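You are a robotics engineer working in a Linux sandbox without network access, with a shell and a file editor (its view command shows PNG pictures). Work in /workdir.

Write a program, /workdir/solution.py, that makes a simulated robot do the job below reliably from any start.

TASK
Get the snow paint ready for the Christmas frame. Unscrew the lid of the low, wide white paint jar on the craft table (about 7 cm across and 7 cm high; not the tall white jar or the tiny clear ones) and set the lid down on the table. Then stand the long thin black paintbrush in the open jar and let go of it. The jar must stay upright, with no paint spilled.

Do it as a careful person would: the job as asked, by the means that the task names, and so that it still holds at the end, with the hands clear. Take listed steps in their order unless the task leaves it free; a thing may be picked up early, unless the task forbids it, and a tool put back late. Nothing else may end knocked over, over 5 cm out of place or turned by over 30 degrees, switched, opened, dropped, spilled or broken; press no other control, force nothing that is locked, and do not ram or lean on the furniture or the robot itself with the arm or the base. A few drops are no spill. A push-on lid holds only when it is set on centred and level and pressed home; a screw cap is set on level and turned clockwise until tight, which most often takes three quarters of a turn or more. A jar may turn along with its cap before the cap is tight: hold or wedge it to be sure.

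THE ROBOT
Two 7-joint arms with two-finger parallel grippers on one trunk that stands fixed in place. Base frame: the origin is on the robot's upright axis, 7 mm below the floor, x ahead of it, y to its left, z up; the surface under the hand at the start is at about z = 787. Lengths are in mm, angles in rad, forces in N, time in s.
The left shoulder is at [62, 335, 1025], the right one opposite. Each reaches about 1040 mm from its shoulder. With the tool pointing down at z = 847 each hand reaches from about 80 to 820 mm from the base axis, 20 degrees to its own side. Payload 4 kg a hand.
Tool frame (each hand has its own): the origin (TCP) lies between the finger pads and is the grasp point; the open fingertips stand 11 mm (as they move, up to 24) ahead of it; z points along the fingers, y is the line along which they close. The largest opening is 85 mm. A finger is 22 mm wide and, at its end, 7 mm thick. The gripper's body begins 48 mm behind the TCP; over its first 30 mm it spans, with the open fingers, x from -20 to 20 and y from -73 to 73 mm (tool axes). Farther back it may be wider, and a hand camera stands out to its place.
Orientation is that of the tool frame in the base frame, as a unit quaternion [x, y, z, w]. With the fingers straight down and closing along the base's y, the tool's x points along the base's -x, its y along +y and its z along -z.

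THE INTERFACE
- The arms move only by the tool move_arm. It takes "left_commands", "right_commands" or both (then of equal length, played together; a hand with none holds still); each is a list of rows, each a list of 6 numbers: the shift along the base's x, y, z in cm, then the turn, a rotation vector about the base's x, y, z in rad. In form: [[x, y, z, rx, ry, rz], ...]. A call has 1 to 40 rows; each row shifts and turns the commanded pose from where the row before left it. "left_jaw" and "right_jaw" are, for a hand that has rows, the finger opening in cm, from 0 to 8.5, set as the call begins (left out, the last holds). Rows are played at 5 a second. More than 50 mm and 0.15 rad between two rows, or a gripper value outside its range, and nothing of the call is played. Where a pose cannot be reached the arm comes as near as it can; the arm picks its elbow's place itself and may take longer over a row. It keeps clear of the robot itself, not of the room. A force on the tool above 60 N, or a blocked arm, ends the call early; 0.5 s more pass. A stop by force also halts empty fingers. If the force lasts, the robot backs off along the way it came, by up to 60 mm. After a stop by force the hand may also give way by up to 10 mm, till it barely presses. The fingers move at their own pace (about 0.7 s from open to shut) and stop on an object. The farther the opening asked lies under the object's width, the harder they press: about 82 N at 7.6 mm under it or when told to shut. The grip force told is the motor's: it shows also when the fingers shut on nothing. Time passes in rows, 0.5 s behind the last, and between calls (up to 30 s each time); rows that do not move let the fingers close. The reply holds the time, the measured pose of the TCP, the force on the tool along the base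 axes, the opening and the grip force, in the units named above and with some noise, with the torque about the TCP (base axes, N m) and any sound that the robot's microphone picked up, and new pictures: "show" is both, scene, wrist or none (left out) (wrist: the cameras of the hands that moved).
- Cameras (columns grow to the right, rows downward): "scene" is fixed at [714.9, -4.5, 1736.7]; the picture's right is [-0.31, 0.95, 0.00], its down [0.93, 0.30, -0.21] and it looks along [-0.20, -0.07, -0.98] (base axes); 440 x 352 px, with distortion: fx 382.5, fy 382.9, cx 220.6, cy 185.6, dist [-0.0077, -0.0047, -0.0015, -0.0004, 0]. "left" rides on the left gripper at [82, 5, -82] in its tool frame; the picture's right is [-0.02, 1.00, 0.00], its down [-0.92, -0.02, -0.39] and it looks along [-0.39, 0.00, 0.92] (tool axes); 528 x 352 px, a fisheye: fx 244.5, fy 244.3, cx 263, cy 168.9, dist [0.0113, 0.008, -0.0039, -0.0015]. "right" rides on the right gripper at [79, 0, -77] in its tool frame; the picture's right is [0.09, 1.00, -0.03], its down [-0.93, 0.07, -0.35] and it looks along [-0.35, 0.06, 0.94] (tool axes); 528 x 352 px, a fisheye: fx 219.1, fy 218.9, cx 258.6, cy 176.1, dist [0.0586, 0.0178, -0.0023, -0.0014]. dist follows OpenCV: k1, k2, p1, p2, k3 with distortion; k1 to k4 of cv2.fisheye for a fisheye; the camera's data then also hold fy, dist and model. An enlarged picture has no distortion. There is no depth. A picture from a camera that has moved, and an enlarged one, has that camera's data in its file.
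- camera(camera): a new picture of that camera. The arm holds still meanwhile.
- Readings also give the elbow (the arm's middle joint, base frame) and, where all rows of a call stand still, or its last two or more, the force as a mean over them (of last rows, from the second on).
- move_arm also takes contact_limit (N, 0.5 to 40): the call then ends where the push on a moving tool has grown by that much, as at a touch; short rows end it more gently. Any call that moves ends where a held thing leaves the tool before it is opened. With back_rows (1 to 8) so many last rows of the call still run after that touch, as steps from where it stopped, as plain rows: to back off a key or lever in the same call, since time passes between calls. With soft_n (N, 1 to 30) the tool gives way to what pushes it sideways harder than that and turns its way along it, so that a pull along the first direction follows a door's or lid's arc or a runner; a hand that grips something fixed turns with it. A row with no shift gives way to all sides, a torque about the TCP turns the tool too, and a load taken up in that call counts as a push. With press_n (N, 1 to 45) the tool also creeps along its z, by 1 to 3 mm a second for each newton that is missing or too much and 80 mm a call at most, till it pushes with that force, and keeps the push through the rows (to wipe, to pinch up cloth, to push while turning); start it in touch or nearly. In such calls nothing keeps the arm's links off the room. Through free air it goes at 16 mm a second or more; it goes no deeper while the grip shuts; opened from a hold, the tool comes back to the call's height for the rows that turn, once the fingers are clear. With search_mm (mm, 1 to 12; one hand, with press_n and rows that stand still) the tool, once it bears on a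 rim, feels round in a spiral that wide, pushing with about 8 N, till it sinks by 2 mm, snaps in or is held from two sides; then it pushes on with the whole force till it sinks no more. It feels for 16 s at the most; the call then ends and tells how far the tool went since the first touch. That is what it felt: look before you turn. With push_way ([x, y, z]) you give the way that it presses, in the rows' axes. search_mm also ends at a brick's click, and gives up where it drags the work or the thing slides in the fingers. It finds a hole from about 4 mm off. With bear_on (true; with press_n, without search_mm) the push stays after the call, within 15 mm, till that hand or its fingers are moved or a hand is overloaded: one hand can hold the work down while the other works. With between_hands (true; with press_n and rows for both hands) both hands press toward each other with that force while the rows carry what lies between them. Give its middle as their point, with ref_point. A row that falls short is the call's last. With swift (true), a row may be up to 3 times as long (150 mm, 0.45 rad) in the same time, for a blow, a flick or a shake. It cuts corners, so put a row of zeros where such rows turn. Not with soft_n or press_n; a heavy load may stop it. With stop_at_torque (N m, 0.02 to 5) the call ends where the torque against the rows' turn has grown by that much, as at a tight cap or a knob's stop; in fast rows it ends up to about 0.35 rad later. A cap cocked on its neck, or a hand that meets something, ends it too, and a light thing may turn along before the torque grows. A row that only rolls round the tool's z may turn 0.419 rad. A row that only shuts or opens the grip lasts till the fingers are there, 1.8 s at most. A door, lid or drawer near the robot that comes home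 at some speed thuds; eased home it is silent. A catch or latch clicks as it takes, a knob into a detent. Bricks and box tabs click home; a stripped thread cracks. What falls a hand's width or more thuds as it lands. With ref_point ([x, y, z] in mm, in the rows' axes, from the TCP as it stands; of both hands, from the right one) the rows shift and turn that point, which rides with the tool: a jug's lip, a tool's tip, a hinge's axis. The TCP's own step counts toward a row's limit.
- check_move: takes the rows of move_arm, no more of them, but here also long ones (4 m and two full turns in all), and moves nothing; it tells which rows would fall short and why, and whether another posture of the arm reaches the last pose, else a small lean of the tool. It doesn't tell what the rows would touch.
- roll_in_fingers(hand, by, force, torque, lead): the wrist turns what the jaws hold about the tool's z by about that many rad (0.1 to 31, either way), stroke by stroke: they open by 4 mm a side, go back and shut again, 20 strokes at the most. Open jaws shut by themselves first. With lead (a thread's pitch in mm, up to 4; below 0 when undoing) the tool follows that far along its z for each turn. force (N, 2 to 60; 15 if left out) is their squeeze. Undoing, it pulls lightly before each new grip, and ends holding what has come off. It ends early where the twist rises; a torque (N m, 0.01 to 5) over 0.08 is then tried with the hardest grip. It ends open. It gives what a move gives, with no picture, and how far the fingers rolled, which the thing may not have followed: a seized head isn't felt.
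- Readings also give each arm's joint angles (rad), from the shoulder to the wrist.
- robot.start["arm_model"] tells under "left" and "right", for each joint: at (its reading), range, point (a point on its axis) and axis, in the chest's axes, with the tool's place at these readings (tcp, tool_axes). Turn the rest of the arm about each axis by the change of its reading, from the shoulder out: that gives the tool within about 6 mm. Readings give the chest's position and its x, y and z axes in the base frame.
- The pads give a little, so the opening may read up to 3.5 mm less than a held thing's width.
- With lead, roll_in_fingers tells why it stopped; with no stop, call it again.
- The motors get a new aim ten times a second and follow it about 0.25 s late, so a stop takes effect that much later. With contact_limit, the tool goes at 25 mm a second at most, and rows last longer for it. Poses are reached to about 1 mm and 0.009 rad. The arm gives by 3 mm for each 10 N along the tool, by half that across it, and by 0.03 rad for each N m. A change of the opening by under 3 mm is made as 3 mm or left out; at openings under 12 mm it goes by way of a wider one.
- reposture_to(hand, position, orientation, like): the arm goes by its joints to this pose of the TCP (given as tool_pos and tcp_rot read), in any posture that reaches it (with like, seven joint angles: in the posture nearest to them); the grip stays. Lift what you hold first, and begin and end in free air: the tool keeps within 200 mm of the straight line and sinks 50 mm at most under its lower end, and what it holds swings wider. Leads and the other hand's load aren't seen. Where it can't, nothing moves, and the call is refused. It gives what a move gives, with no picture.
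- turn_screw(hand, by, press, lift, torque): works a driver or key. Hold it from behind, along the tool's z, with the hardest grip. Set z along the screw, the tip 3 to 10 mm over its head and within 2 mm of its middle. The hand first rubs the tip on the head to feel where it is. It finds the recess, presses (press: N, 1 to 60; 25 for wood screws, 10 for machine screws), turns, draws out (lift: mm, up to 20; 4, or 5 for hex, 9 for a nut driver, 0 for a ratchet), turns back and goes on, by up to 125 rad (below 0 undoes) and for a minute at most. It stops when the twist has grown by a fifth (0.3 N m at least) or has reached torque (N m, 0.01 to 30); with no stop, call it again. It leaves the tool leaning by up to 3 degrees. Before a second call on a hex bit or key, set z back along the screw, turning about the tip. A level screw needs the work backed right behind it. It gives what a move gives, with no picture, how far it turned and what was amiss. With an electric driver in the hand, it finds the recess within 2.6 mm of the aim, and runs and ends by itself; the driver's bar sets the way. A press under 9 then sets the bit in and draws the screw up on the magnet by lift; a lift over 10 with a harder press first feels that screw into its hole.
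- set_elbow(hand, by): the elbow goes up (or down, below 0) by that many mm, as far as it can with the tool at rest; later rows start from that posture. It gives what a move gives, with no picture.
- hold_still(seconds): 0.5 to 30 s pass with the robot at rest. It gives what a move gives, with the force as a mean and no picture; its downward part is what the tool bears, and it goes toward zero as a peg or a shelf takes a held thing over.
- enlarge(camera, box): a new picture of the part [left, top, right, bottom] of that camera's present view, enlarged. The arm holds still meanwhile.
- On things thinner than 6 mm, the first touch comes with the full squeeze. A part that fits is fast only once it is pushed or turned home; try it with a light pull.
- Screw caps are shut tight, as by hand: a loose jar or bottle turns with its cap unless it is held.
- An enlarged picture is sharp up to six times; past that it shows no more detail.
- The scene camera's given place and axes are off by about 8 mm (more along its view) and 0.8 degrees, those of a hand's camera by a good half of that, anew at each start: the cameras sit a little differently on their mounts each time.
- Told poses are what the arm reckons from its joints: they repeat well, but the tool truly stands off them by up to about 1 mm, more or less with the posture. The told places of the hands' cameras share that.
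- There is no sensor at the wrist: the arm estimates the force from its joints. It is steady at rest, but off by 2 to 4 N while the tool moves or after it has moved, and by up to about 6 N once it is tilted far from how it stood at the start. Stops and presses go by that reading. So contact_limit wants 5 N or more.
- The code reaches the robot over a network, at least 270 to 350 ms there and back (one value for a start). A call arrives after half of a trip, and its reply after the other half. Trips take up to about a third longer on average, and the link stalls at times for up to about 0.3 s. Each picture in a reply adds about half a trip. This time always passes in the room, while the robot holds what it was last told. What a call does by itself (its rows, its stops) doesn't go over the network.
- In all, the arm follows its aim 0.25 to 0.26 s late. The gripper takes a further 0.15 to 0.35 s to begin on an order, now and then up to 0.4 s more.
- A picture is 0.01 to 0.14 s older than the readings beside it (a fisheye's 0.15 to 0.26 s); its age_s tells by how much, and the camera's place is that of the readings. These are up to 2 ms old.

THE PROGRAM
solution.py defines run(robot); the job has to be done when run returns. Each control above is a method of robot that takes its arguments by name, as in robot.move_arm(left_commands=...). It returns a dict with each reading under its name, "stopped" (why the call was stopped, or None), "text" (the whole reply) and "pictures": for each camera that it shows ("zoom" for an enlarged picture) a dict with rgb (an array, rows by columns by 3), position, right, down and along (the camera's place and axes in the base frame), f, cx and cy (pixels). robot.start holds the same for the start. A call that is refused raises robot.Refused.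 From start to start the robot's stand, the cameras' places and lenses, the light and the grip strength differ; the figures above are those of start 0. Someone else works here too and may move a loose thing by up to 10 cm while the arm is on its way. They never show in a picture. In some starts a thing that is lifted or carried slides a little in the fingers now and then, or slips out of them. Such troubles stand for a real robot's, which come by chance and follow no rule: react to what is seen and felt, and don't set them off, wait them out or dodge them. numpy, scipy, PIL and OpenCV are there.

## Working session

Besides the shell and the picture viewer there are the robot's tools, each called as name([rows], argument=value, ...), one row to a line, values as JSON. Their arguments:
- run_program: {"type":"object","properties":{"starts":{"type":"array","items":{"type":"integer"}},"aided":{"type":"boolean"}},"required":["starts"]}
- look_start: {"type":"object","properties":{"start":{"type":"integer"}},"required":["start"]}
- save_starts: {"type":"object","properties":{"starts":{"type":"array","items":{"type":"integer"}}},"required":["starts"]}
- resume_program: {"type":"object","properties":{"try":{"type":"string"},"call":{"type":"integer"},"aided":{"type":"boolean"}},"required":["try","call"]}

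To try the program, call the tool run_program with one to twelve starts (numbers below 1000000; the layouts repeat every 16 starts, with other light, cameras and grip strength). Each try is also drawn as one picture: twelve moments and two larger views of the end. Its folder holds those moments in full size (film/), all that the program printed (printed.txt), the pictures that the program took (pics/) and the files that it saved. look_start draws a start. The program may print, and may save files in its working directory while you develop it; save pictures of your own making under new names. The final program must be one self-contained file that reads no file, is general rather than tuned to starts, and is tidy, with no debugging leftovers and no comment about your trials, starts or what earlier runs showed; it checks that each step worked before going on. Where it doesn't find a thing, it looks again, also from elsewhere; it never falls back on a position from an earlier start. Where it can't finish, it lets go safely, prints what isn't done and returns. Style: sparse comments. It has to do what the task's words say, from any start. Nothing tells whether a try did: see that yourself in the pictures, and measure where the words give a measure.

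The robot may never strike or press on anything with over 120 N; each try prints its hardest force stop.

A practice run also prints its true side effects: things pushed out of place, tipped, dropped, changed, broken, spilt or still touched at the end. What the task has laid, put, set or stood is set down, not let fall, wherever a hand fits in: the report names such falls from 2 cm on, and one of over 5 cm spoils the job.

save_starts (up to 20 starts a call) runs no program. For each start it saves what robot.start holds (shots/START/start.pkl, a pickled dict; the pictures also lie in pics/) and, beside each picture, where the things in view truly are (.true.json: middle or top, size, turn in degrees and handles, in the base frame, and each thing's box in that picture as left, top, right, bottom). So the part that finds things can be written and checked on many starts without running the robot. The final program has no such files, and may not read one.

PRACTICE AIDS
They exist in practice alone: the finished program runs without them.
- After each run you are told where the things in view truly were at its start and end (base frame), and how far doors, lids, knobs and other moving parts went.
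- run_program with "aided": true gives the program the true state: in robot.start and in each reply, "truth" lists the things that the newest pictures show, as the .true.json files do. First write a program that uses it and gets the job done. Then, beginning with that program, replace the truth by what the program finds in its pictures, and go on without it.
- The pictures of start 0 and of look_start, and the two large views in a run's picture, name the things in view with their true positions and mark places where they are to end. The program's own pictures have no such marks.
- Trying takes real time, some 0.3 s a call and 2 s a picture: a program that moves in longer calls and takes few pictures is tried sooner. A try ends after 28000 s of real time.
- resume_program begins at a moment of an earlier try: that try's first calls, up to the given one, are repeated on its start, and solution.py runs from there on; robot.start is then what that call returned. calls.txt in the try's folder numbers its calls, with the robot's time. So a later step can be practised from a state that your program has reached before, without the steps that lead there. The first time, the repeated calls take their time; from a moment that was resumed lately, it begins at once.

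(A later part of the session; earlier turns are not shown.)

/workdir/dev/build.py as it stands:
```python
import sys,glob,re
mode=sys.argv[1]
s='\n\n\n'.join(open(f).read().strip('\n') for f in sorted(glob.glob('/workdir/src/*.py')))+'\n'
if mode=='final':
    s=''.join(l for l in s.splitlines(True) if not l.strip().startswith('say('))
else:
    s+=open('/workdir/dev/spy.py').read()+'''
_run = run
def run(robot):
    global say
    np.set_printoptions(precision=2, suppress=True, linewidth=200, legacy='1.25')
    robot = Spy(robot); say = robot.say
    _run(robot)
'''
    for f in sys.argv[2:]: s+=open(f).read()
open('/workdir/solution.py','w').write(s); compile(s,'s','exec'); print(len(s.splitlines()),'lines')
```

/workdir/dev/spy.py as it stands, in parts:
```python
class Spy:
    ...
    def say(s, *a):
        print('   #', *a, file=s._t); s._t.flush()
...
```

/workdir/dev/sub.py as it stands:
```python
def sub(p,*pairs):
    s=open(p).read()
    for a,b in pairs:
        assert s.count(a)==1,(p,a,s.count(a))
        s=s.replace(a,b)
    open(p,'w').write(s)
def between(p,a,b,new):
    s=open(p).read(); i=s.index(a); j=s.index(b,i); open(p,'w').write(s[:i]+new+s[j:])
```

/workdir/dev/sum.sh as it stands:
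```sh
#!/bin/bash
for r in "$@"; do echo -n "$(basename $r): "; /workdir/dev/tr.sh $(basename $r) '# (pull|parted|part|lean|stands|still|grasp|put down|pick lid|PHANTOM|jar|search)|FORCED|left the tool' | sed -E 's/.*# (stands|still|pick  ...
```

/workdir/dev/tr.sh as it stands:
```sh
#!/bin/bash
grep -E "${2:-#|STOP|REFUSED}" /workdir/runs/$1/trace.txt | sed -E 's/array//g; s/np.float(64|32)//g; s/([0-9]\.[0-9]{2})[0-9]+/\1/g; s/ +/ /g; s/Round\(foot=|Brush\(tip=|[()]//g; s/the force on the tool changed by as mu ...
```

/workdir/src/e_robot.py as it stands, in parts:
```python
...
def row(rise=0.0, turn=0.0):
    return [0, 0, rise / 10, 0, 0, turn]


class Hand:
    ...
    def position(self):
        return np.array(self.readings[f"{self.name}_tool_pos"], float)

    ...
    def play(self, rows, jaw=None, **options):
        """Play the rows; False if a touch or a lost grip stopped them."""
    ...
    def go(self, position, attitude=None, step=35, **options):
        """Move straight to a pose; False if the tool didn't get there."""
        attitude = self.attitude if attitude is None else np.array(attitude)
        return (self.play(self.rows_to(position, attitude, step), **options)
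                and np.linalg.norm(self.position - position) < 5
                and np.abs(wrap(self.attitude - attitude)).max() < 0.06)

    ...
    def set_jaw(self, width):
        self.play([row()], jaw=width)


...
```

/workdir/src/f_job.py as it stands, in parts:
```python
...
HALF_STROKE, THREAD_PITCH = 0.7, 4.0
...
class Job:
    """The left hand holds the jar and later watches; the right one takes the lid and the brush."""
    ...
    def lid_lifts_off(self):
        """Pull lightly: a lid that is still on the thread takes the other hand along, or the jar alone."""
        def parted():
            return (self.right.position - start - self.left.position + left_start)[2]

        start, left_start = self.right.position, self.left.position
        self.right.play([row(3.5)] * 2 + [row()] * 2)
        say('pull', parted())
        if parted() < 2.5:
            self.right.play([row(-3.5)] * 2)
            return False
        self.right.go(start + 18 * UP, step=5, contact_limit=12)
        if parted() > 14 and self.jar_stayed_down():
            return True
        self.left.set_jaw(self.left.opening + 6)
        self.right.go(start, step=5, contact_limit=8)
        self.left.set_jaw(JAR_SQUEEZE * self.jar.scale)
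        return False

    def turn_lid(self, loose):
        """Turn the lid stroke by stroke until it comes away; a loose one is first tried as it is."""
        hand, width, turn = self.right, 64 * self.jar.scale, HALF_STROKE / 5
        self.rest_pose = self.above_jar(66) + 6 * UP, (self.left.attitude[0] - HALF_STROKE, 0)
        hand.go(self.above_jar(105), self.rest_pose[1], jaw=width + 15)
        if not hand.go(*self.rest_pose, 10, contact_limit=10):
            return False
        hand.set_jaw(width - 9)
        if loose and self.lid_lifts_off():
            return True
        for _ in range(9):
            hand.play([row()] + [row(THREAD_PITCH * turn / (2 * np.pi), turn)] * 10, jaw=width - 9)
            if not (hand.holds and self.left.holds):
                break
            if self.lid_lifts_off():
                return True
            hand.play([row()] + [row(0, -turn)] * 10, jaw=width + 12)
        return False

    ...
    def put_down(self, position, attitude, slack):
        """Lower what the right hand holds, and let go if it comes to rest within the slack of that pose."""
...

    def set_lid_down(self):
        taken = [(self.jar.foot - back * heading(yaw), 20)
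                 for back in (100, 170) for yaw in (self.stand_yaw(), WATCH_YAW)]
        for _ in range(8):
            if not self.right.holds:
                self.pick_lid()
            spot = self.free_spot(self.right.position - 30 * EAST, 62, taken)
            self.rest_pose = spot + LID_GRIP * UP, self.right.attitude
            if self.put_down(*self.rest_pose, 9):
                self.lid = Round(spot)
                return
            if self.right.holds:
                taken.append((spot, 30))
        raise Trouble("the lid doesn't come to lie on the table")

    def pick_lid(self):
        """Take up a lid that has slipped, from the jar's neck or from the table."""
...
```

```bash
cd /workdir && cp /tmp/final_v38.py solution.py && md5sum solution.py
```

```text
ed584433dc1b828010c5dc5562296dc1  solution.py
```

```bash
cd /workdir && PYTHONPATH=dev python3 - <<'E'
from sub import *
sub('src/f_job.py',
("""        self.right.go(start, step=5, contact_limit=8)
""","""        self.right.go(start, step=5, contact_limit=8)
        self.left.go(left_start)
"""),
("""a lid that is still on the thread takes the other hand along, or the jar alone.""","""a lid that is still on the thread takes the other hand along, unless a grip slides."""),
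("""        for _ in range(9):
            hand.play([row()] + [row(THREAD_PITCH * turn / (2 * np.pi), turn)] * 10, jaw=width - 9)
""","""        height, rise = hand.position[2], THREAD_PITCH * turn / (2 * np.pi)
        for _ in range(9):
            hand.play([row()] + [row(rise, turn)] * 10, jaw=width - 9)
            height += 10 * rise
"""),
("""[row(0, -turn)] * 10""","""[row((height - hand.position[2]) / 10, -turn)] * 10"""),
("""    def set_lid_down(self):
""","""    def set_lid_down(self):
        \"\"\"An early touch is first taken for a thing in the way, then for a lid that has slid in the fingers.\"\"\"
"""),
("""        for _ in range(8):
            if not self.right.holds:
                self.pick_lid()""","""        for attempt in range(8):
            if not self.right.holds:
                self.pick_lid()"""),
("self.put_down(*self.rest_pose, 9)","self.put_down(*self.rest_pose, 16 if attempt else 9)"))
E
python3 dev/build.py dev; dev/tr.sh 037_start56 'move_arm|pull|put' | sed -n '10,45p' | cut -c1-170
```

```text
1042 lines
28 move_arm t=59.0 R [638.1,-113.0,856.8] F[0.6,0.5,0.5] Mz0.1 o79.2 g0.2 q[0.4,0.9,0.0,1.1,-0.0,1.2,-1.9]
29 move_arm t=60.6 R [639.5,-112.4,858.0] F[0.7,1.2,1.4] Mz0.06 o65.1 g46.3 q[0.4,0.9,0.0,1.1,-0.0,1.2,-1.9]
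30 move_arm t=63.7 R [638.5,-112.8,858.8] F[-0.4,1.0,0.8] Mz0.11 o65.1 g46.7 q[0.2,0.9,-0.3,1.1,0.2,1.2,-0.7]
31 move_arm t=65.3 R [639.1,-113.0,862.7] F[2.4,-1.5,-7.8] Mz0.13 o65.1 g47.2 q[0.2,0.9,-0.3,1.1,0.2,1.2,-0.7]
 # pull 1.13e-13
32 move_arm t=66.5 R [638.9,-112.2,859.1] F[1.2,-1.9,-1.2] Mz0.08 o65.1 g47.0 q[0.2,0.9,-0.3,1.1,0.2,1.2,-0.7]
33 move_arm t=70.0 R [639.1,-112.4,858.8] F[-0.8,0.0,0.2] Mz0.06 o76.0 g0.1 q[0.4,0.9,0.0,1.1,-0.0,1.2,-2.0]
34 move_arm t=73.7 R [638.5,-112.9,860.2] F[-1.2,-0.2,3.9] Mz0.11 o65.1 g47.6 q[0.2,0.9,-0.3,1.1,0.2,1.2,-0.7]
35 move_arm t=75.3 R [638.3,-112.2,864.5] F[-1.7,0.8,-4.5] Mz0.17 o65.1 g47.9 q[0.2,0.9,-0.3,1.1,0.2,1.2,-0.7]
 # pull 3.39
36 move_arm t=77.3 R [639.4,-113.1,874.0] F[0.0,-0.5,-3.4] Mz0.08 o65.1 g48.1 q[0.2,0.9,-0.3,1.0,0.2,1.2,-0.7] STOP stopped in row 3 right hand: touch
37 move_arm t=78.8 L [636.0,-110.0,825.1] F[-1.6,-4.0,0.1] Mz0.6 o72.5 g0.0 q[0.8,1.2,0.6,1.8,0.4,-1.3,-0.6]
38 move_arm t=80.2 R [638.8,-112.4,861.2] F[-0.6,-0.6,-0.5] Mz0.19 o65.1 g48.1 q[0.2,0.9,-0.3,1.1,0.2,1.2,-0.7]
39 move_arm t=81.7 L [636.3,-109.5,825.0] F[-0.7,-3.6,0.5] Mz0.51 o66.4 g47.8 q[0.8,1.2,0.6,1.8,0.4,-1.3,-0.6]
40 move_arm t=84.9 R [638.5,-112.1,861.2] F[0.7,-0.3,0.5] Mz-0.02 o75.6 g0.0 q[0.4,0.9,0.1,1.1,-0.1,1.2,-1.9]
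41 move_arm t=88.5 R [638.2,-113.2,862.6] F[1.2,-0.2,1.4] Mz0.02 o64.9 g46.9 q[0.2,0.9,-0.3,1.1,0.2,1.2,-0.7]
42 move_arm t=90.2 R [638.5,-113.1,867.1] F[1.6,-1.9,-6.9] Mz0.04 o64.9 g46.6 q[0.2,0.9,-0.3,1.0,0.2,1.2,-0.7]
 # pull 0.10
43 move_arm t=91.4 R [638.5,-112.5,862.5] F[-0.2,-1.6,1.8] Mz0.13 o64.9 g46.9 q[0.2,0.9,-0.3,1.1,0.2,1.2,-0.7]
44 move_arm t=95.0 R [638.4,-112.5,862.3] F[0.2,0.2,0.7] Mz0.1 o76.4 g0.0 q[0.4,0.9,0.1,1.1,-0.1,1.2,-1.9]
45 move_arm t=98.7 R [638.4,-112.9,863.3] F[0.1,0.2,0.4] Mz-0.01 o64.5 g53.0 q[0.2,0.9,-0.3,1.0,0.2,1.2,-0.7]
46 move_arm t=100.3 R [638.4,-113.4,867.8] F[1.9,-1.0,-6.3] Mz0.11 o64.5 g52.7 q[0.2,0.9,-0.3,1.0,0.2,1.2,-0.7]
 # pull 0.29
47 move_arm t=101.5 R [638.4,-112.5,863.1] F[0.1,-0.3,0.3] Mz0.01 o64.5 g53.1 q[0.2,0.9,-0.3,1.1,0.2,1.2,-0.7]
48 move_arm t=105.0 R [638.8,-112.3,862.8] F[-0.3,-0.6,0.3] Mz0.0 o76.0 g0.1 q[0.4,0.9,0.1,1.1,-0.1,1.2,-1.9]
49 move_arm t=108.4 R [638.7,-113.3,864.2] F[-0.1,0.1,1.9] Mz0.07 o63.6 g42.3 q[0.2,0.9,-0.3,1.1,0.2,1.2,-0.7]
50 move_arm t=110.0 R [638.5,-112.8,871.4] F[-0.4,-0.1,-0.7] Mz0.07 o63.6 g42.5 q[0.2,0.9,-0.3,1.0,0.2,1.2,-0.7]
 # pull 6.89
51 move_arm t=111.5 R [638.9,-112.8,881.9] F[-0.5,-0.4,0.4] Mz-0.01 o63.6 g42.2 q[0.2,0.9,-0.3,1.0,0.2,1.2,-0.7]
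54 move_arm t=114.4 L [636.5,-109.6,824.8] F[-1.2,-4.0,0.5] Mz0.58 o85.3 g0.1 q[0.8,1.2,0.6,1.8,0.4,-1.3,-0.6]
55 move_arm t=116.3 L [586.4,-45.2,851.1] F[0.0,-2.3,1.2] Mz0.34 o85.3 g0.1 q[0.8,1.1,0.6,2.1,0.5,-1.5,-0.5]
56 move_arm t=119.0 L [612.6,257.0,904.0] F[-0.7,-2.8,1.0] Mz-0.07 o85.3 g0.0 q[-0.3,1.1,0.2,1.3,1.8,-1.8,-0.6]
57 move_arm t=120.8 R [528.6,-156.5,882.2] F[-0.3,0.7,-0.4] Mz0.12 o63.6 g42.6 q[0.2,0.6,-0.3,1.6,0.2,1.0,-0.7]
58 move_arm t=124.1 R [529.6,-156.3,820.3] F[-0.6,-0.4,0.6] Mz0.03 o63.6 g42.7 q[0.2,0.7,-0.3,1.6,0.2,0.8,-0.8]
59 move_arm t=126.7 R [530.8,-156.5,809.4] F[-0.8,-0.4,1.8] Mz0.09 o63.6 g42.6 q[0.2,0.7,-0.3,1.6,0.2,0.8,-0.8] STOP stopped in row 9 right hand: touch
 # put down [ 529.27 -156.39 805.58] [ 530.8 -156.5 809.4] True
```

run_program(starts=[11067,56,30], aided=true)

```text
start 11067: the program ran to its end; ended at 188 s after 100 calls; force stops 0; side effects: none; picture: runs/043_start11067/film.png
truly, at the start (base frame, mm): snow paint jar middle [585.0, -64.0, 809.0], turned -90.0 degrees; fine paintbrush middle [752.0, 160.0, 784.0], turned 26.0 degrees; snow paint jar lid middle [585.0, -64.0, 839.0], turned -90.0 degrees; soft dusting brush middle [611.0, -225.0, 786.0], turned -55.0 degrees; flat paintbrush middle [665.0, -216.0, 785.0], turned -58.0 degrees; clear wrapper middle [688.0, 178.0, 786.0], its own corners [[654.0, 181.0, 781.0], [662.0, 157.0, 781.0], [720.0, 183.0, 781.0], [715.0, 197.0, 781.0]], 72% lying open; paste spatula middle [780.0, 105.0, 788.0], turned -144.0 degrees; small sorting dish middle [750.0, -98.0, 794.0], turned -125.0 degrees
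truly, at the end (base frame, mm): snow paint jar middle [585.0, -64.0, 809.0], turned -89.0 degrees; fine paintbrush middle [553.0, -57.0, 852.0], turned -15.0 degrees; clear wrapper middle [688.0, 178.0, 786.0], its own corners [[654.0, 181.0, 781.0], [662.0, 157.0, 781.0], [720.0, 183.0, 781.0], [715.0, 197.0, 781.0]], 72% lying open; Christmas frame middle [800.0, 335.0, 795.0], turned -83.0 degrees; paste spatula middle [780.0, 105.0, 788.0], turned -144.0 degrees; snow paint jar lid middle [485.0, -121.0, 789.0], turned -47.0 degrees; soft dusting brush middle [611.0, -225.0, 786.0], turned -55.0 degrees; flat paintbrush middle [665.0, -216.0, 785.0], turned -58.0 degrees; holly leaf middle [925.0, 153.0, 783.0], turned -87.0 degrees; snow flake jar middle [963.0, 299.0, 801.0], turned -87.0 degrees; sponge middle [796.0, -308.0, 797.0]; small pine cone middle [939.0, 120.0, 790.0], turned -87.0 degrees; small sorting dish middle [750.0, -98.0, 794.0], turned -125.0 degrees; craft glue tube middle [923.0, 89.0, 790.0], turned 94.0 degrees; holly leaf middle [990.0, 328.0, 783.0], turned -87.0 degrees
Done: the lid lies on the table and the brush stands in the jar.

start 56: the program ran to its end; ended at 185 s after 100 calls; force stops 0; side effects: none; picture: runs/043_start56/film.png
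truly, at the start (base frame, mm): snow paint jar middle [640.0, -113.0, 814.0], turned -80.0 degrees; fine paintbrush middle [824.0, 65.0, 788.0], turned 22.0 degrees; snow paint jar lid middle [640.0, -113.0, 843.0], turned -80.0 degrees; soft dusting brush middle [650.0, -295.0, 791.0], turned -101.0 degrees; flat paintbrush middle [742.0, -248.0, 790.0], turned -75.0 degrees; clear wrapper middle [761.0, 87.0, 790.0], its own corners [[727.0, 92.0, 785.0], [734.0, 67.0, 785.0], [794.0, 90.0, 785.0], [790.0, 104.0, 786.0]], 72% lying open
truly, at the end (base frame, mm): snow paint jar middle [639.0, -114.0, 814.0], turned -79.0 degrees; fine paintbrush middle [609.0, -103.0, 857.0], turned -22.0 degrees; fox card middle [728.0, 418.0, 786.0], turned -56.0 degrees; clear wrapper middle [761.0, 87.0, 790.0], its own corners [[727.0, 92.0, 785.0], [734.0, 67.0, 785.0], [794.0, 90.0, 785.0], [790.0, 104.0, 786.0]], 72% lying open; Christmas frame middle [884.0, 236.0, 800.0], turned -87.0 degrees; snow paint jar lid middle [532.0, -159.0, 793.0], turned -38.0 degrees; soft dusting brush middle [650.0, -295.0, 791.0], turned -101.0 degrees; paste spatula middle [849.0, 8.0, 792.0], turned -147.0 degrees; flat paintbrush middle [742.0, -248.0, 790.0], turned -75.0 degrees; small sorting dish middle [803.0, -110.0, 798.0], turned -134.0 degrees; snow flake jar middle [1044.0, 189.0, 805.0], turned -91.0 degrees
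Done: the lid lies on the table and the brush stands in the jar.

start 30: the program ran to its end; ended at 182 s after 100 calls; force stops 0; side effects: none; picture: runs/043_start30/film.png
truly, at the start (base frame, mm): snow paint jar middle [621.0, -170.0, 804.0], turned -88.0 degrees; fine paintbrush middle [803.0, 22.0, 779.0], turned 19.0 degrees; snow paint jar lid middle [621.0, -170.0, 834.0], turned -88.0 degrees; soft dusting brush middle [624.0, -372.0, 781.0], turned -88.0 degrees; flat paintbrush middle [714.0, -349.0, 780.0], turned -97.0 degrees; clear wrapper middle [741.0, 47.0, 781.0], its own corners [[707.0, 53.0, 776.0], [713.0, 29.0, 776.0], [774.0, 48.0, 776.0], [770.0, 63.0, 776.0]], 72% lying open; small sorting dish middle [821.0, -237.0, 788.0], turned -79.0 degrees; sponge middle [788.0, -458.0, 792.0]
truly, at the end (base frame, mm): snow paint jar middle [620.0, -171.0, 804.0], turned -88.0 degrees; fine paintbrush middle [590.0, -157.0, 848.0], turned -28.0 degrees; clear wrapper middle [741.0, 47.0, 781.0], its own corners [[707.0, 53.0, 776.0], [713.0, 29.0, 776.0], [774.0, 48.0, 776.0], [770.0, 63.0, 776.0]], 72% lying open; snow paint jar lid middle [509.0, -207.0, 784.0], turned -47.0 degrees; fox card middle [736.0, 403.0, 776.0], turned 102.0 degrees; frosted paper sprig middle [779.0, 374.0, 776.0], turned 42.0 degrees; paper deer cutout middle [801.0, 354.0, 777.0], turned 20.0 degrees; Christmas frame middle [871.0, 189.0, 790.0], turned -90.0 degrees; soft dusting brush middle [624.0, -372.0, 781.0], turned -88.0 degrees; paste spatula middle [824.0, -36.0, 783.0], turned -150.0 degrees; flat paintbrush middle [714.0, -349.0, 780.0], turned -97.0 degrees; sponge middle [788.0, -458.0, 792.0]; holly leaf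 middle [973.0, -5.0, 778.0], turned -94.0 degrees; black star charm middle [1024.0, 210.0, 778.0], turned 94.0 degrees
Done: the lid lies on the table and the brush stands in the jar.
```

```bash
cd /workdir && dev/sum.sh runs/043_* | cut -c1-150; for r in runs/043_*; do dev/tr.sh $(basename $r) 'put down'; done; cat > dev/slide.py <<'E'

_pull = Job.lid_lifts_off
_count = [0]
def _forced_pull(self):
    _count[0] += 1
    if _count[0] == 1:
        say('FORCED jar loose'); self.left.set_jaw(self.left.opening + 5)
    if _count[0] in (2, 5):
        say('FORCED shallow'); jaw = self.right.jaw
        self.right.set_jaw(self.right.opening + 8); self.right.play([row(4)] * 2); self.right.set_jaw(jaw)
    return _pull(self)
Job.lid_lifts_off = _forced_pull
E
python3 dev/build.py dev dev/slide.py
```

```text
043_start11067: search 0.92;jar 0.99;jar 0.99;jar 0.97;0.20;0.30;0.39;0.19;6.39;parted 0.43 0.27;put True;F 0.33 1;grasp 94, 0, 42 None;F 0.29 4;F 0.1
043_start30: search 0.88;jar 0.97;jar 0.95;jar 0.94;-0.09;1.13e-13;0.09;0.0;7.29;parted 0.50 0.32;put True;F 0.58 2;grasp 94, 0, 42 None;F 0.4 2;F 0.2
043_start56: search 0.98;jar 0.99;jar 0.98;jar 0.97;-0.10;-0.39;0.29;-1.13e-13;5.89;parted 0.48 0.32;put True;F 0.55 2;grasp 94, 0, 42 None;F 0.37 0;F
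 # put down [ 482.23 -122.52 801.98] [ 482.7 -122.9 799.5] True
 # put down [ 507.68 -207.32 797.17] [ 507.7 -206.9 798.2] True
 # put down [ 530.1 -159.13 805.36] [ 530.7 -158.6 804. ] True
1054 lines
```

run_program(starts=[3,8], aided=true)

```text
start 3: the program ran to its end; ended at 217 s after 117 calls; force stops 0; side effects: none; picture: runs/044_start3/film.png
truly, at the start (base frame, mm): snow paint jar middle [601.0, -104.0, 813.0], turned -113.0 degrees; fine paintbrush middle [795.0, 68.0, 788.0], turned 17.0 degrees; snow paint jar lid middle [601.0, -104.0, 843.0], turned -113.0 degrees; soft dusting brush middle [592.0, -293.0, 790.0], turned -49.0 degrees; flat paintbrush middle [679.0, -264.0, 789.0], turned -81.0 degrees; small sorting dish middle [764.0, -190.0, 798.0], turned -111.0 degrees; sponge middle [775.0, -370.0, 801.0]; paste spatula middle [815.0, 9.0, 792.0], turned -152.0 degrees; clear wrapper middle [734.0, 95.0, 790.0], its own corners [[700.0, 102.0, 785.0], [706.0, 77.0, 785.0], [767.0, 95.0, 785.0], [764.0, 110.0, 785.0]], 72% lying open
truly, at the end (base frame, mm): snow paint jar middle [601.0, -104.0, 813.0], turned -114.0 degrees; fine paintbrush middle [570.0, -93.0, 856.0], turned -20.0 degrees; fox card middle [699.0, 423.0, 785.0], turned -41.0 degrees; clear wrapper middle [734.0, 95.0, 790.0], its own corners [[700.0, 102.0, 785.0], [706.0, 77.0, 785.0], [767.0, 95.0, 785.0], [764.0, 110.0, 785.0]], 72% lying open; snow paint jar lid middle [422.0, -208.0, 793.0], turned -84.0 degrees; frosted paper sprig middle [782.0, 421.0, 785.0], turned 40.0 degrees; paper deer cutout middle [803.0, 400.0, 786.0], turned 18.0 degrees; soft dusting brush middle [592.0, -293.0, 790.0], turned -49.0 degrees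; Christmas frame middle [868.0, 233.0, 799.0], turned -92.0 degrees; paper hat cutout middle [761.0, 500.0, 786.0], turned 96.0 degrees; paper baubles cutout middle [810.0, 475.0, 786.0], turned -136.0 degrees; flat paintbrush middle [679.0, -264.0, 789.0], turned -81.0 degrees; paste spatula middle [815.0, 9.0, 792.0], turned -152.0 degrees; paper poinsettia middle [801.0, 514.0, 785.0], turned 57.0 degrees; foam tape roll middle [792.0, 579.0, 789.0], turned -95.0 degrees; sponge middle [775.0, -370.0, 801.0]
Done: the lid lies on the table and the brush stands in the jar.

start 8: the program ran to its end; ended at 222 s after 132 calls; force stops 0; side effects: none; picture: runs/044_start8/film.png
truly, at the start (base frame, mm): snow paint jar middle [640.0, -113.0, 814.0], turned -80.0 degrees; fine paintbrush middle [824.0, 65.0, 788.0], turned 22.0 degrees; snow paint jar lid middle [640.0, -113.0, 843.0], turned -80.0 degrees; soft dusting brush middle [650.0, -295.0, 791.0], turned -101.0 degrees; flat paintbrush middle [742.0, -248.0, 790.0], turned -75.0 degrees
truly, at the end (base frame, mm): snow paint jar middle [639.0, -114.0, 814.0], turned -79.0 degrees; fine paintbrush middle [609.0, -102.0, 857.0], turned -22.0 degrees; clear wrapper middle [761.0, 87.0, 790.0], its own corners [[727.0, 92.0, 785.0], [734.0, 67.0, 785.0], [794.0, 90.0, 785.0], [790.0, 104.0, 786.0]], 72% lying open; snow paint jar lid middle [523.0, -181.0, 793.0], turned -87.0 degrees; Christmas frame middle [884.0, 236.0, 800.0], turned -87.0 degrees; soft dusting brush middle [650.0, -295.0, 791.0], turned -101.0 degrees; paste spatula middle [849.0, 8.0, 792.0], turned -147.0 degrees; flat paintbrush middle [742.0, -248.0, 790.0], turned -75.0 degrees; small sorting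 dish middle [803.0, -110.0, 798.0], turned -134.0 degrees; black star charm middle [1035.0, 264.0, 787.0], turned 97.0 degrees; snow flake jar middle [1044.0, 189.0, 805.0], turned -91.0 degrees
Done: the lid lies on the table and the brush stands in the jar.
```

```bash
cd /workdir && dev/sum.sh runs/044_*; dev/tr.sh 044_start3 'move_arm|pull|put|FORCED' | sed -n '10,64p' | sed -E 's/ q\[[^]]*\]//; s/ Mz[-0-9.]+//' | cut -c1-120
```

```text
044_start3: search 0.96;jar 0.98;jar 0.98;jar 0.95;FORCED;6.69;parted 0.25 0.30;FORCED;0.20;0.5;-0.20;FORCED;6.19;parted 0.51 0.34;put False;put True;F 0.54 3;grasp 94, 0, 42 None;F 0.37 1;F 0.29 1;F 0.12 1;jar 0.83;F 0.27 3;still 0.82;jar 0.86;lean [161.57 41.54] 1.18 0.61;stands 0.85;
044_start8: search 0.90;jar 0.97;jar 0.98;jar 0.95;FORCED;6.89;parted 0.22 0.48;FORCED;-0.10;0.10;0.39;FORCED;6.29;parted 0.48 0.28;LOST;put False;search 0.89;pick lid 0.97;put True;F 0.54 1;grasp 94, 0, 42 None;F 0.29 0;F 0.17 1;F 0.05 3;jar 0.77;F 0.35 1;still 0.77;jar 0.81;lean [158.14 41.54] 1.00 0.52;stands 0.72;
28 move_arm t=61.6 R [600.9,-104.2,856.5] F[1.9,1.6,-0.6] o79.2 g0.1
29 move_arm t=63.1 R [600.9,-104.2,856.7] F[1.6,1.3,0.1] o64.8 g37.1
30 move_arm t=66.2 R [600.4,-104.2,857.5] F[0.2,-0.3,0.7] o64.8 g37.2
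 # FORCED jar loose
31 move_arm t=67.7 L [597.2,-98.6,813.5] F[-1.3,0.5,-0.2] o72.4 g0.1
32 move_arm t=69.4 R [600.5,-104.1,864.3] F[0.3,0.1,-2.1] o64.8 g36.7
 # pull 6.69
33 move_arm t=70.8 R [601.2,-104.2,875.5] F[1.0,1.5,-1.8] o64.8 g36.5
36 move_arm t=73.8 L [597.3,-98.6,813.5] F[-1.1,0.4,-0.2] o78.4 g0.2
37 move_arm t=75.5 R [600.3,-103.2,857.6] F[0.5,1.4,-0.6] o64.8 g37.4
38 move_arm t=76.6 L [597.3,-98.6,813.5] F[-1.4,0.5,-0.2] o78.4 g0.1
39 move_arm t=78.3 L [597.4,-98.3,813.5] F[-1.1,1.6,0.1] o67.2 g34.0
40 move_arm t=81.8 R [599.6,-102.9,858.3] F[1.9,2.5,-0.5] o76.0 g0.0
41 move_arm t=85.6 R [600.1,-103.4,858.7] F[0.5,1.2,-0.3] o65.2 g38.8
 # FORCED shallow
42 move_arm t=87.1 R [600.1,-103.4,858.7] F[0.7,1.6,-0.8] o74.0 g0.1
43 move_arm t=88.3 R [599.8,-104.0,866.5] F[0.9,1.0,-0.1] o74.0 g0.0
44 move_arm t=90.5 R [600.1,-103.7,867.9] F[0.4,0.8,2.8] o62.8 g41.8
45 move_arm t=92.2 R [600.0,-104.1,872.1] F[2.5,-0.8,-6.1] o62.8 g41.8
 # pull 0.20
46 move_arm t=93.6 R [600.3,-103.2,867.8] F[-0.5,-0.7,-0.5] o62.8 g41.7
47 move_arm t=97.1 R [600.1,-103.9,858.3] F[0.5,0.8,0.1] o75.6 g0.1
48 move_arm t=100.6 R [600.5,-103.7,859.5] F[0.5,0.9,1.2] o64.3 g36.9
49 move_arm t=102.3 R [600.3,-104.2,863.7] F[3.6,-0.6,-7.0] o64.3 g36.9
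 # pull 0.5
50 move_arm t=103.5 R [600.5,-103.3,859.5] F[2.2,-0.9,-2.0] o64.3 g37.1
51 move_arm t=107.0 R [599.7,-103.5,859.6] F[1.5,1.5,-0.7] o76.5 g0.0
52 move_arm t=110.6 R [600.6,-103.7,860.1] F[-0.5,0.6,-1.0] o64.8 g35.7
53 move_arm t=112.4 R [600.4,-104.0,864.3] F[2.0,0.5,-7.4] o64.8 g35.7
 # pull -0.20
54 move_arm t=113.6 R [600.2,-103.4,860.3] F[3.0,0.2,-2.3] o64.8 g35.4
55 move_arm t=117.1 R [600.3,-103.2,860.2] F[-0.1,0.2,-1.8] o75.6 g0.0
56 move_arm t=120.8 R [600.4,-103.3,861.2] F[1.3,0.6,0.0] o64.8 g39.4
 # FORCED shallow
57 move_arm t=122.2 R [600.4,-103.3,861.1] F[1.3,0.5,0.2] o72.8 g0.0
58 move_arm t=123.6 R [600.1,-103.5,869.5] F[1.1,2.3,-0.9] o72.8 g0.1
59 move_arm t=125.6 R [600.2,-103.5,869.5] F[1.1,2.5,1.5] o63.2 g41.3
60 move_arm t=127.3 R [600.0,-103.7,875.8] F[2.1,3.0,-2.3] o63.2 g41.0
 # pull 6.19
61 move_arm t=128.8 R [599.9,-103.5,888.2] F[-0.1,1.4,-2.1] o63.2 g41.3
64 move_arm t=131.9 L [597.4,-98.5,813.3] F[-0.6,0.2,1.0] o85.2 g0.2
65 move_arm t=133.7 L [553.1,-31.0,840.0] F[-2.1,0.0,0.7] o85.2 g0.0
66 move_arm t=137.2 L [575.3,263.9,903.9] F[-1.5,-1.5,0.7] o85.2 g0.1
67 move_arm t=139.1 R [492.5,-152.2,887.4] F[1.9,1.6,-0.7] o63.2 g41.7
68 move_arm t=142.7 R [493.6,-151.0,819.6] F[1.3,0.9,1.2] o63.2 g41.6
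69 move_arm t=144.8 R [494.3,-150.4,815.4] F[1.8,0.7,-0.7] o63.2 g41.6 STOP stopped in row 6 right hand: touch
 # put down [ 493.25 -151.81 804.36] [ 494.3 -150.4 815.4] False
70 move_arm t=146.6 R [493.7,-150.6,878.7] F[1.0,0.9,-0.9] o63.2 g41.3
71 move_arm t=148.5 R [421.4,-209.6,878.1] F[0.7,1.1,-0.2] o63.2 g41.2
72 move_arm t=151.7 R [421.0,-208.2,819.2] F[0.4,0.7,1.8] o63.2 g41.6
73 move_arm t=153.5 R [421.8,-208.2,815.5] F[0.1,0.6,1.4] o63.2 g41.8 STOP stopped in row 5 right hand: touch
 # put down [ 421.25 -208.81 804.36] [ 421.8 -208.2 815.5] True
74 move_arm t=155.0 R [421.9,-208.2,815.5] F[0.2,0.6,1.3] o80.0 g0.1
75 move_arm t=157.5 R [421.4,-208.8,933.3] F[0.2,0.6,-0.5] o80.0 g0.1
82 move_arm t=170.9 R [736.1,50.3,908.5] F[-0.2,0.6,0.4] o64.8 g0.0
```

```bash
cd /workdir && dev/tr.sh 044_start8 'move_arm|pull|put|FORCED' | sed -n '48,72p' | sed -E 's/ q\[[^]]*\]//; s/ Mz[-0-9.]+//' | cut -c1-160; python3 dev/build.py final; awk 'length>120' solution.py; cp -r src /tmp/src_v45; cp solution.py /tmp/final_v45.py; md5sum solution.py
```

```text
 # pull 6.29
61 move_arm t=123.0 R [640.0,-113.0,889.4] F[0.0,0.7,-2.4] o62.9 g34.5
64 move_arm t=126.1 L [635.3,-108.1,814.8] F[-1.8,2.7,-0.4] o84.7 g0.1
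65 move_arm t=127.9 L [585.8,-44.4,841.2] F[-1.1,1.7,-1.9] o84.7 g0.2
66 move_arm t=130.5 L [612.1,257.3,904.5] F[-1.1,1.6,-1.2] o84.7 g0.1
67 move_arm t=132.5 R [529.9,-161.0,888.6] F[1.4,1.6,-0.6] o62.9 g34.4
68 move_arm t=134.4 R [531.7,-160.8,858.6] F[0.0,1.0,0.3] o54.5 g0.0 STOP stopped in row 4 right hand: the held thing left the tool; the commanded pose is now t
 # put down [ 531.21 -160.77 806.03] [ 531.7 -160.8 858.6] False
69 move_arm t=136.4 R [531.6,-160.7,934.9] F[1.4,0.5,-2.0] o54.7 g0.0
70 move_arm t=137.7 R [531.1,-160.7,955.1] F[0.5,0.4,-2.6] o54.5 g0.1
71 move_arm t=139.3 R [531.2,-160.9,955.2] F[0.8,0.6,-2.2] o85.2 g0.1
75 move_arm t=145.2 R [551.6,-180.1,934.9] F[0.3,0.3,0.8] o85.2 g0.0
82 move_arm t=149.9 R [551.4,-180.9,849.5] F[1.3,1.1,-0.6] o81.1 g0.0
83 move_arm t=152.5 R [550.8,-181.8,804.5] F[0.6,1.0,0.6] o81.1 g0.1
84 move_arm t=154.6 R [550.9,-181.9,805.2] F[0.8,1.0,0.7] o64.3 g48.5
85 move_arm t=156.5 R [550.5,-181.5,880.9] F[1.0,1.7,-1.5] o64.3 g48.3
86 move_arm t=157.7 R [522.9,-181.7,880.5] F[1.8,0.4,-1.0] o64.3 g47.4
87 move_arm t=160.9 R [522.4,-181.9,821.0] F[1.2,1.0,0.4] o64.3 g47.8
88 move_arm t=163.9 R [521.8,-181.4,805.3] F[0.4,1.0,1.8] o64.3 g47.8 STOP stopped in row 11 right hand: touch
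 # put down [ 522.21 -181.77 806.03] [ 521.8 -181.4 805.3] True
89 move_arm t=165.3 R [521.8,-181.4,805.3] F[0.5,1.0,1.1] o79.9 g0.1
90 move_arm t=168.0 R [522.3,-181.4,935.1] F[-0.2,1.2,-2.1] o79.9 g0.1
97 move_arm t=179.7 R [763.8,43.4,909.6] F[-1.1,-0.6,-0.3] o65.3 g0.1
100 move_arm t=182.4 R [791.1,51.5,855.2] F[-1.4,-1.0,0.5] o65.3 g0.1
102 move_arm t=185.3 R [811.4,62.2,844.6] F[-1.4,-1.2,0.6] o24.0 g0.0
977 lines
2f3ecc3ad6bb0d0094ca994fceb48281  solution.py
```

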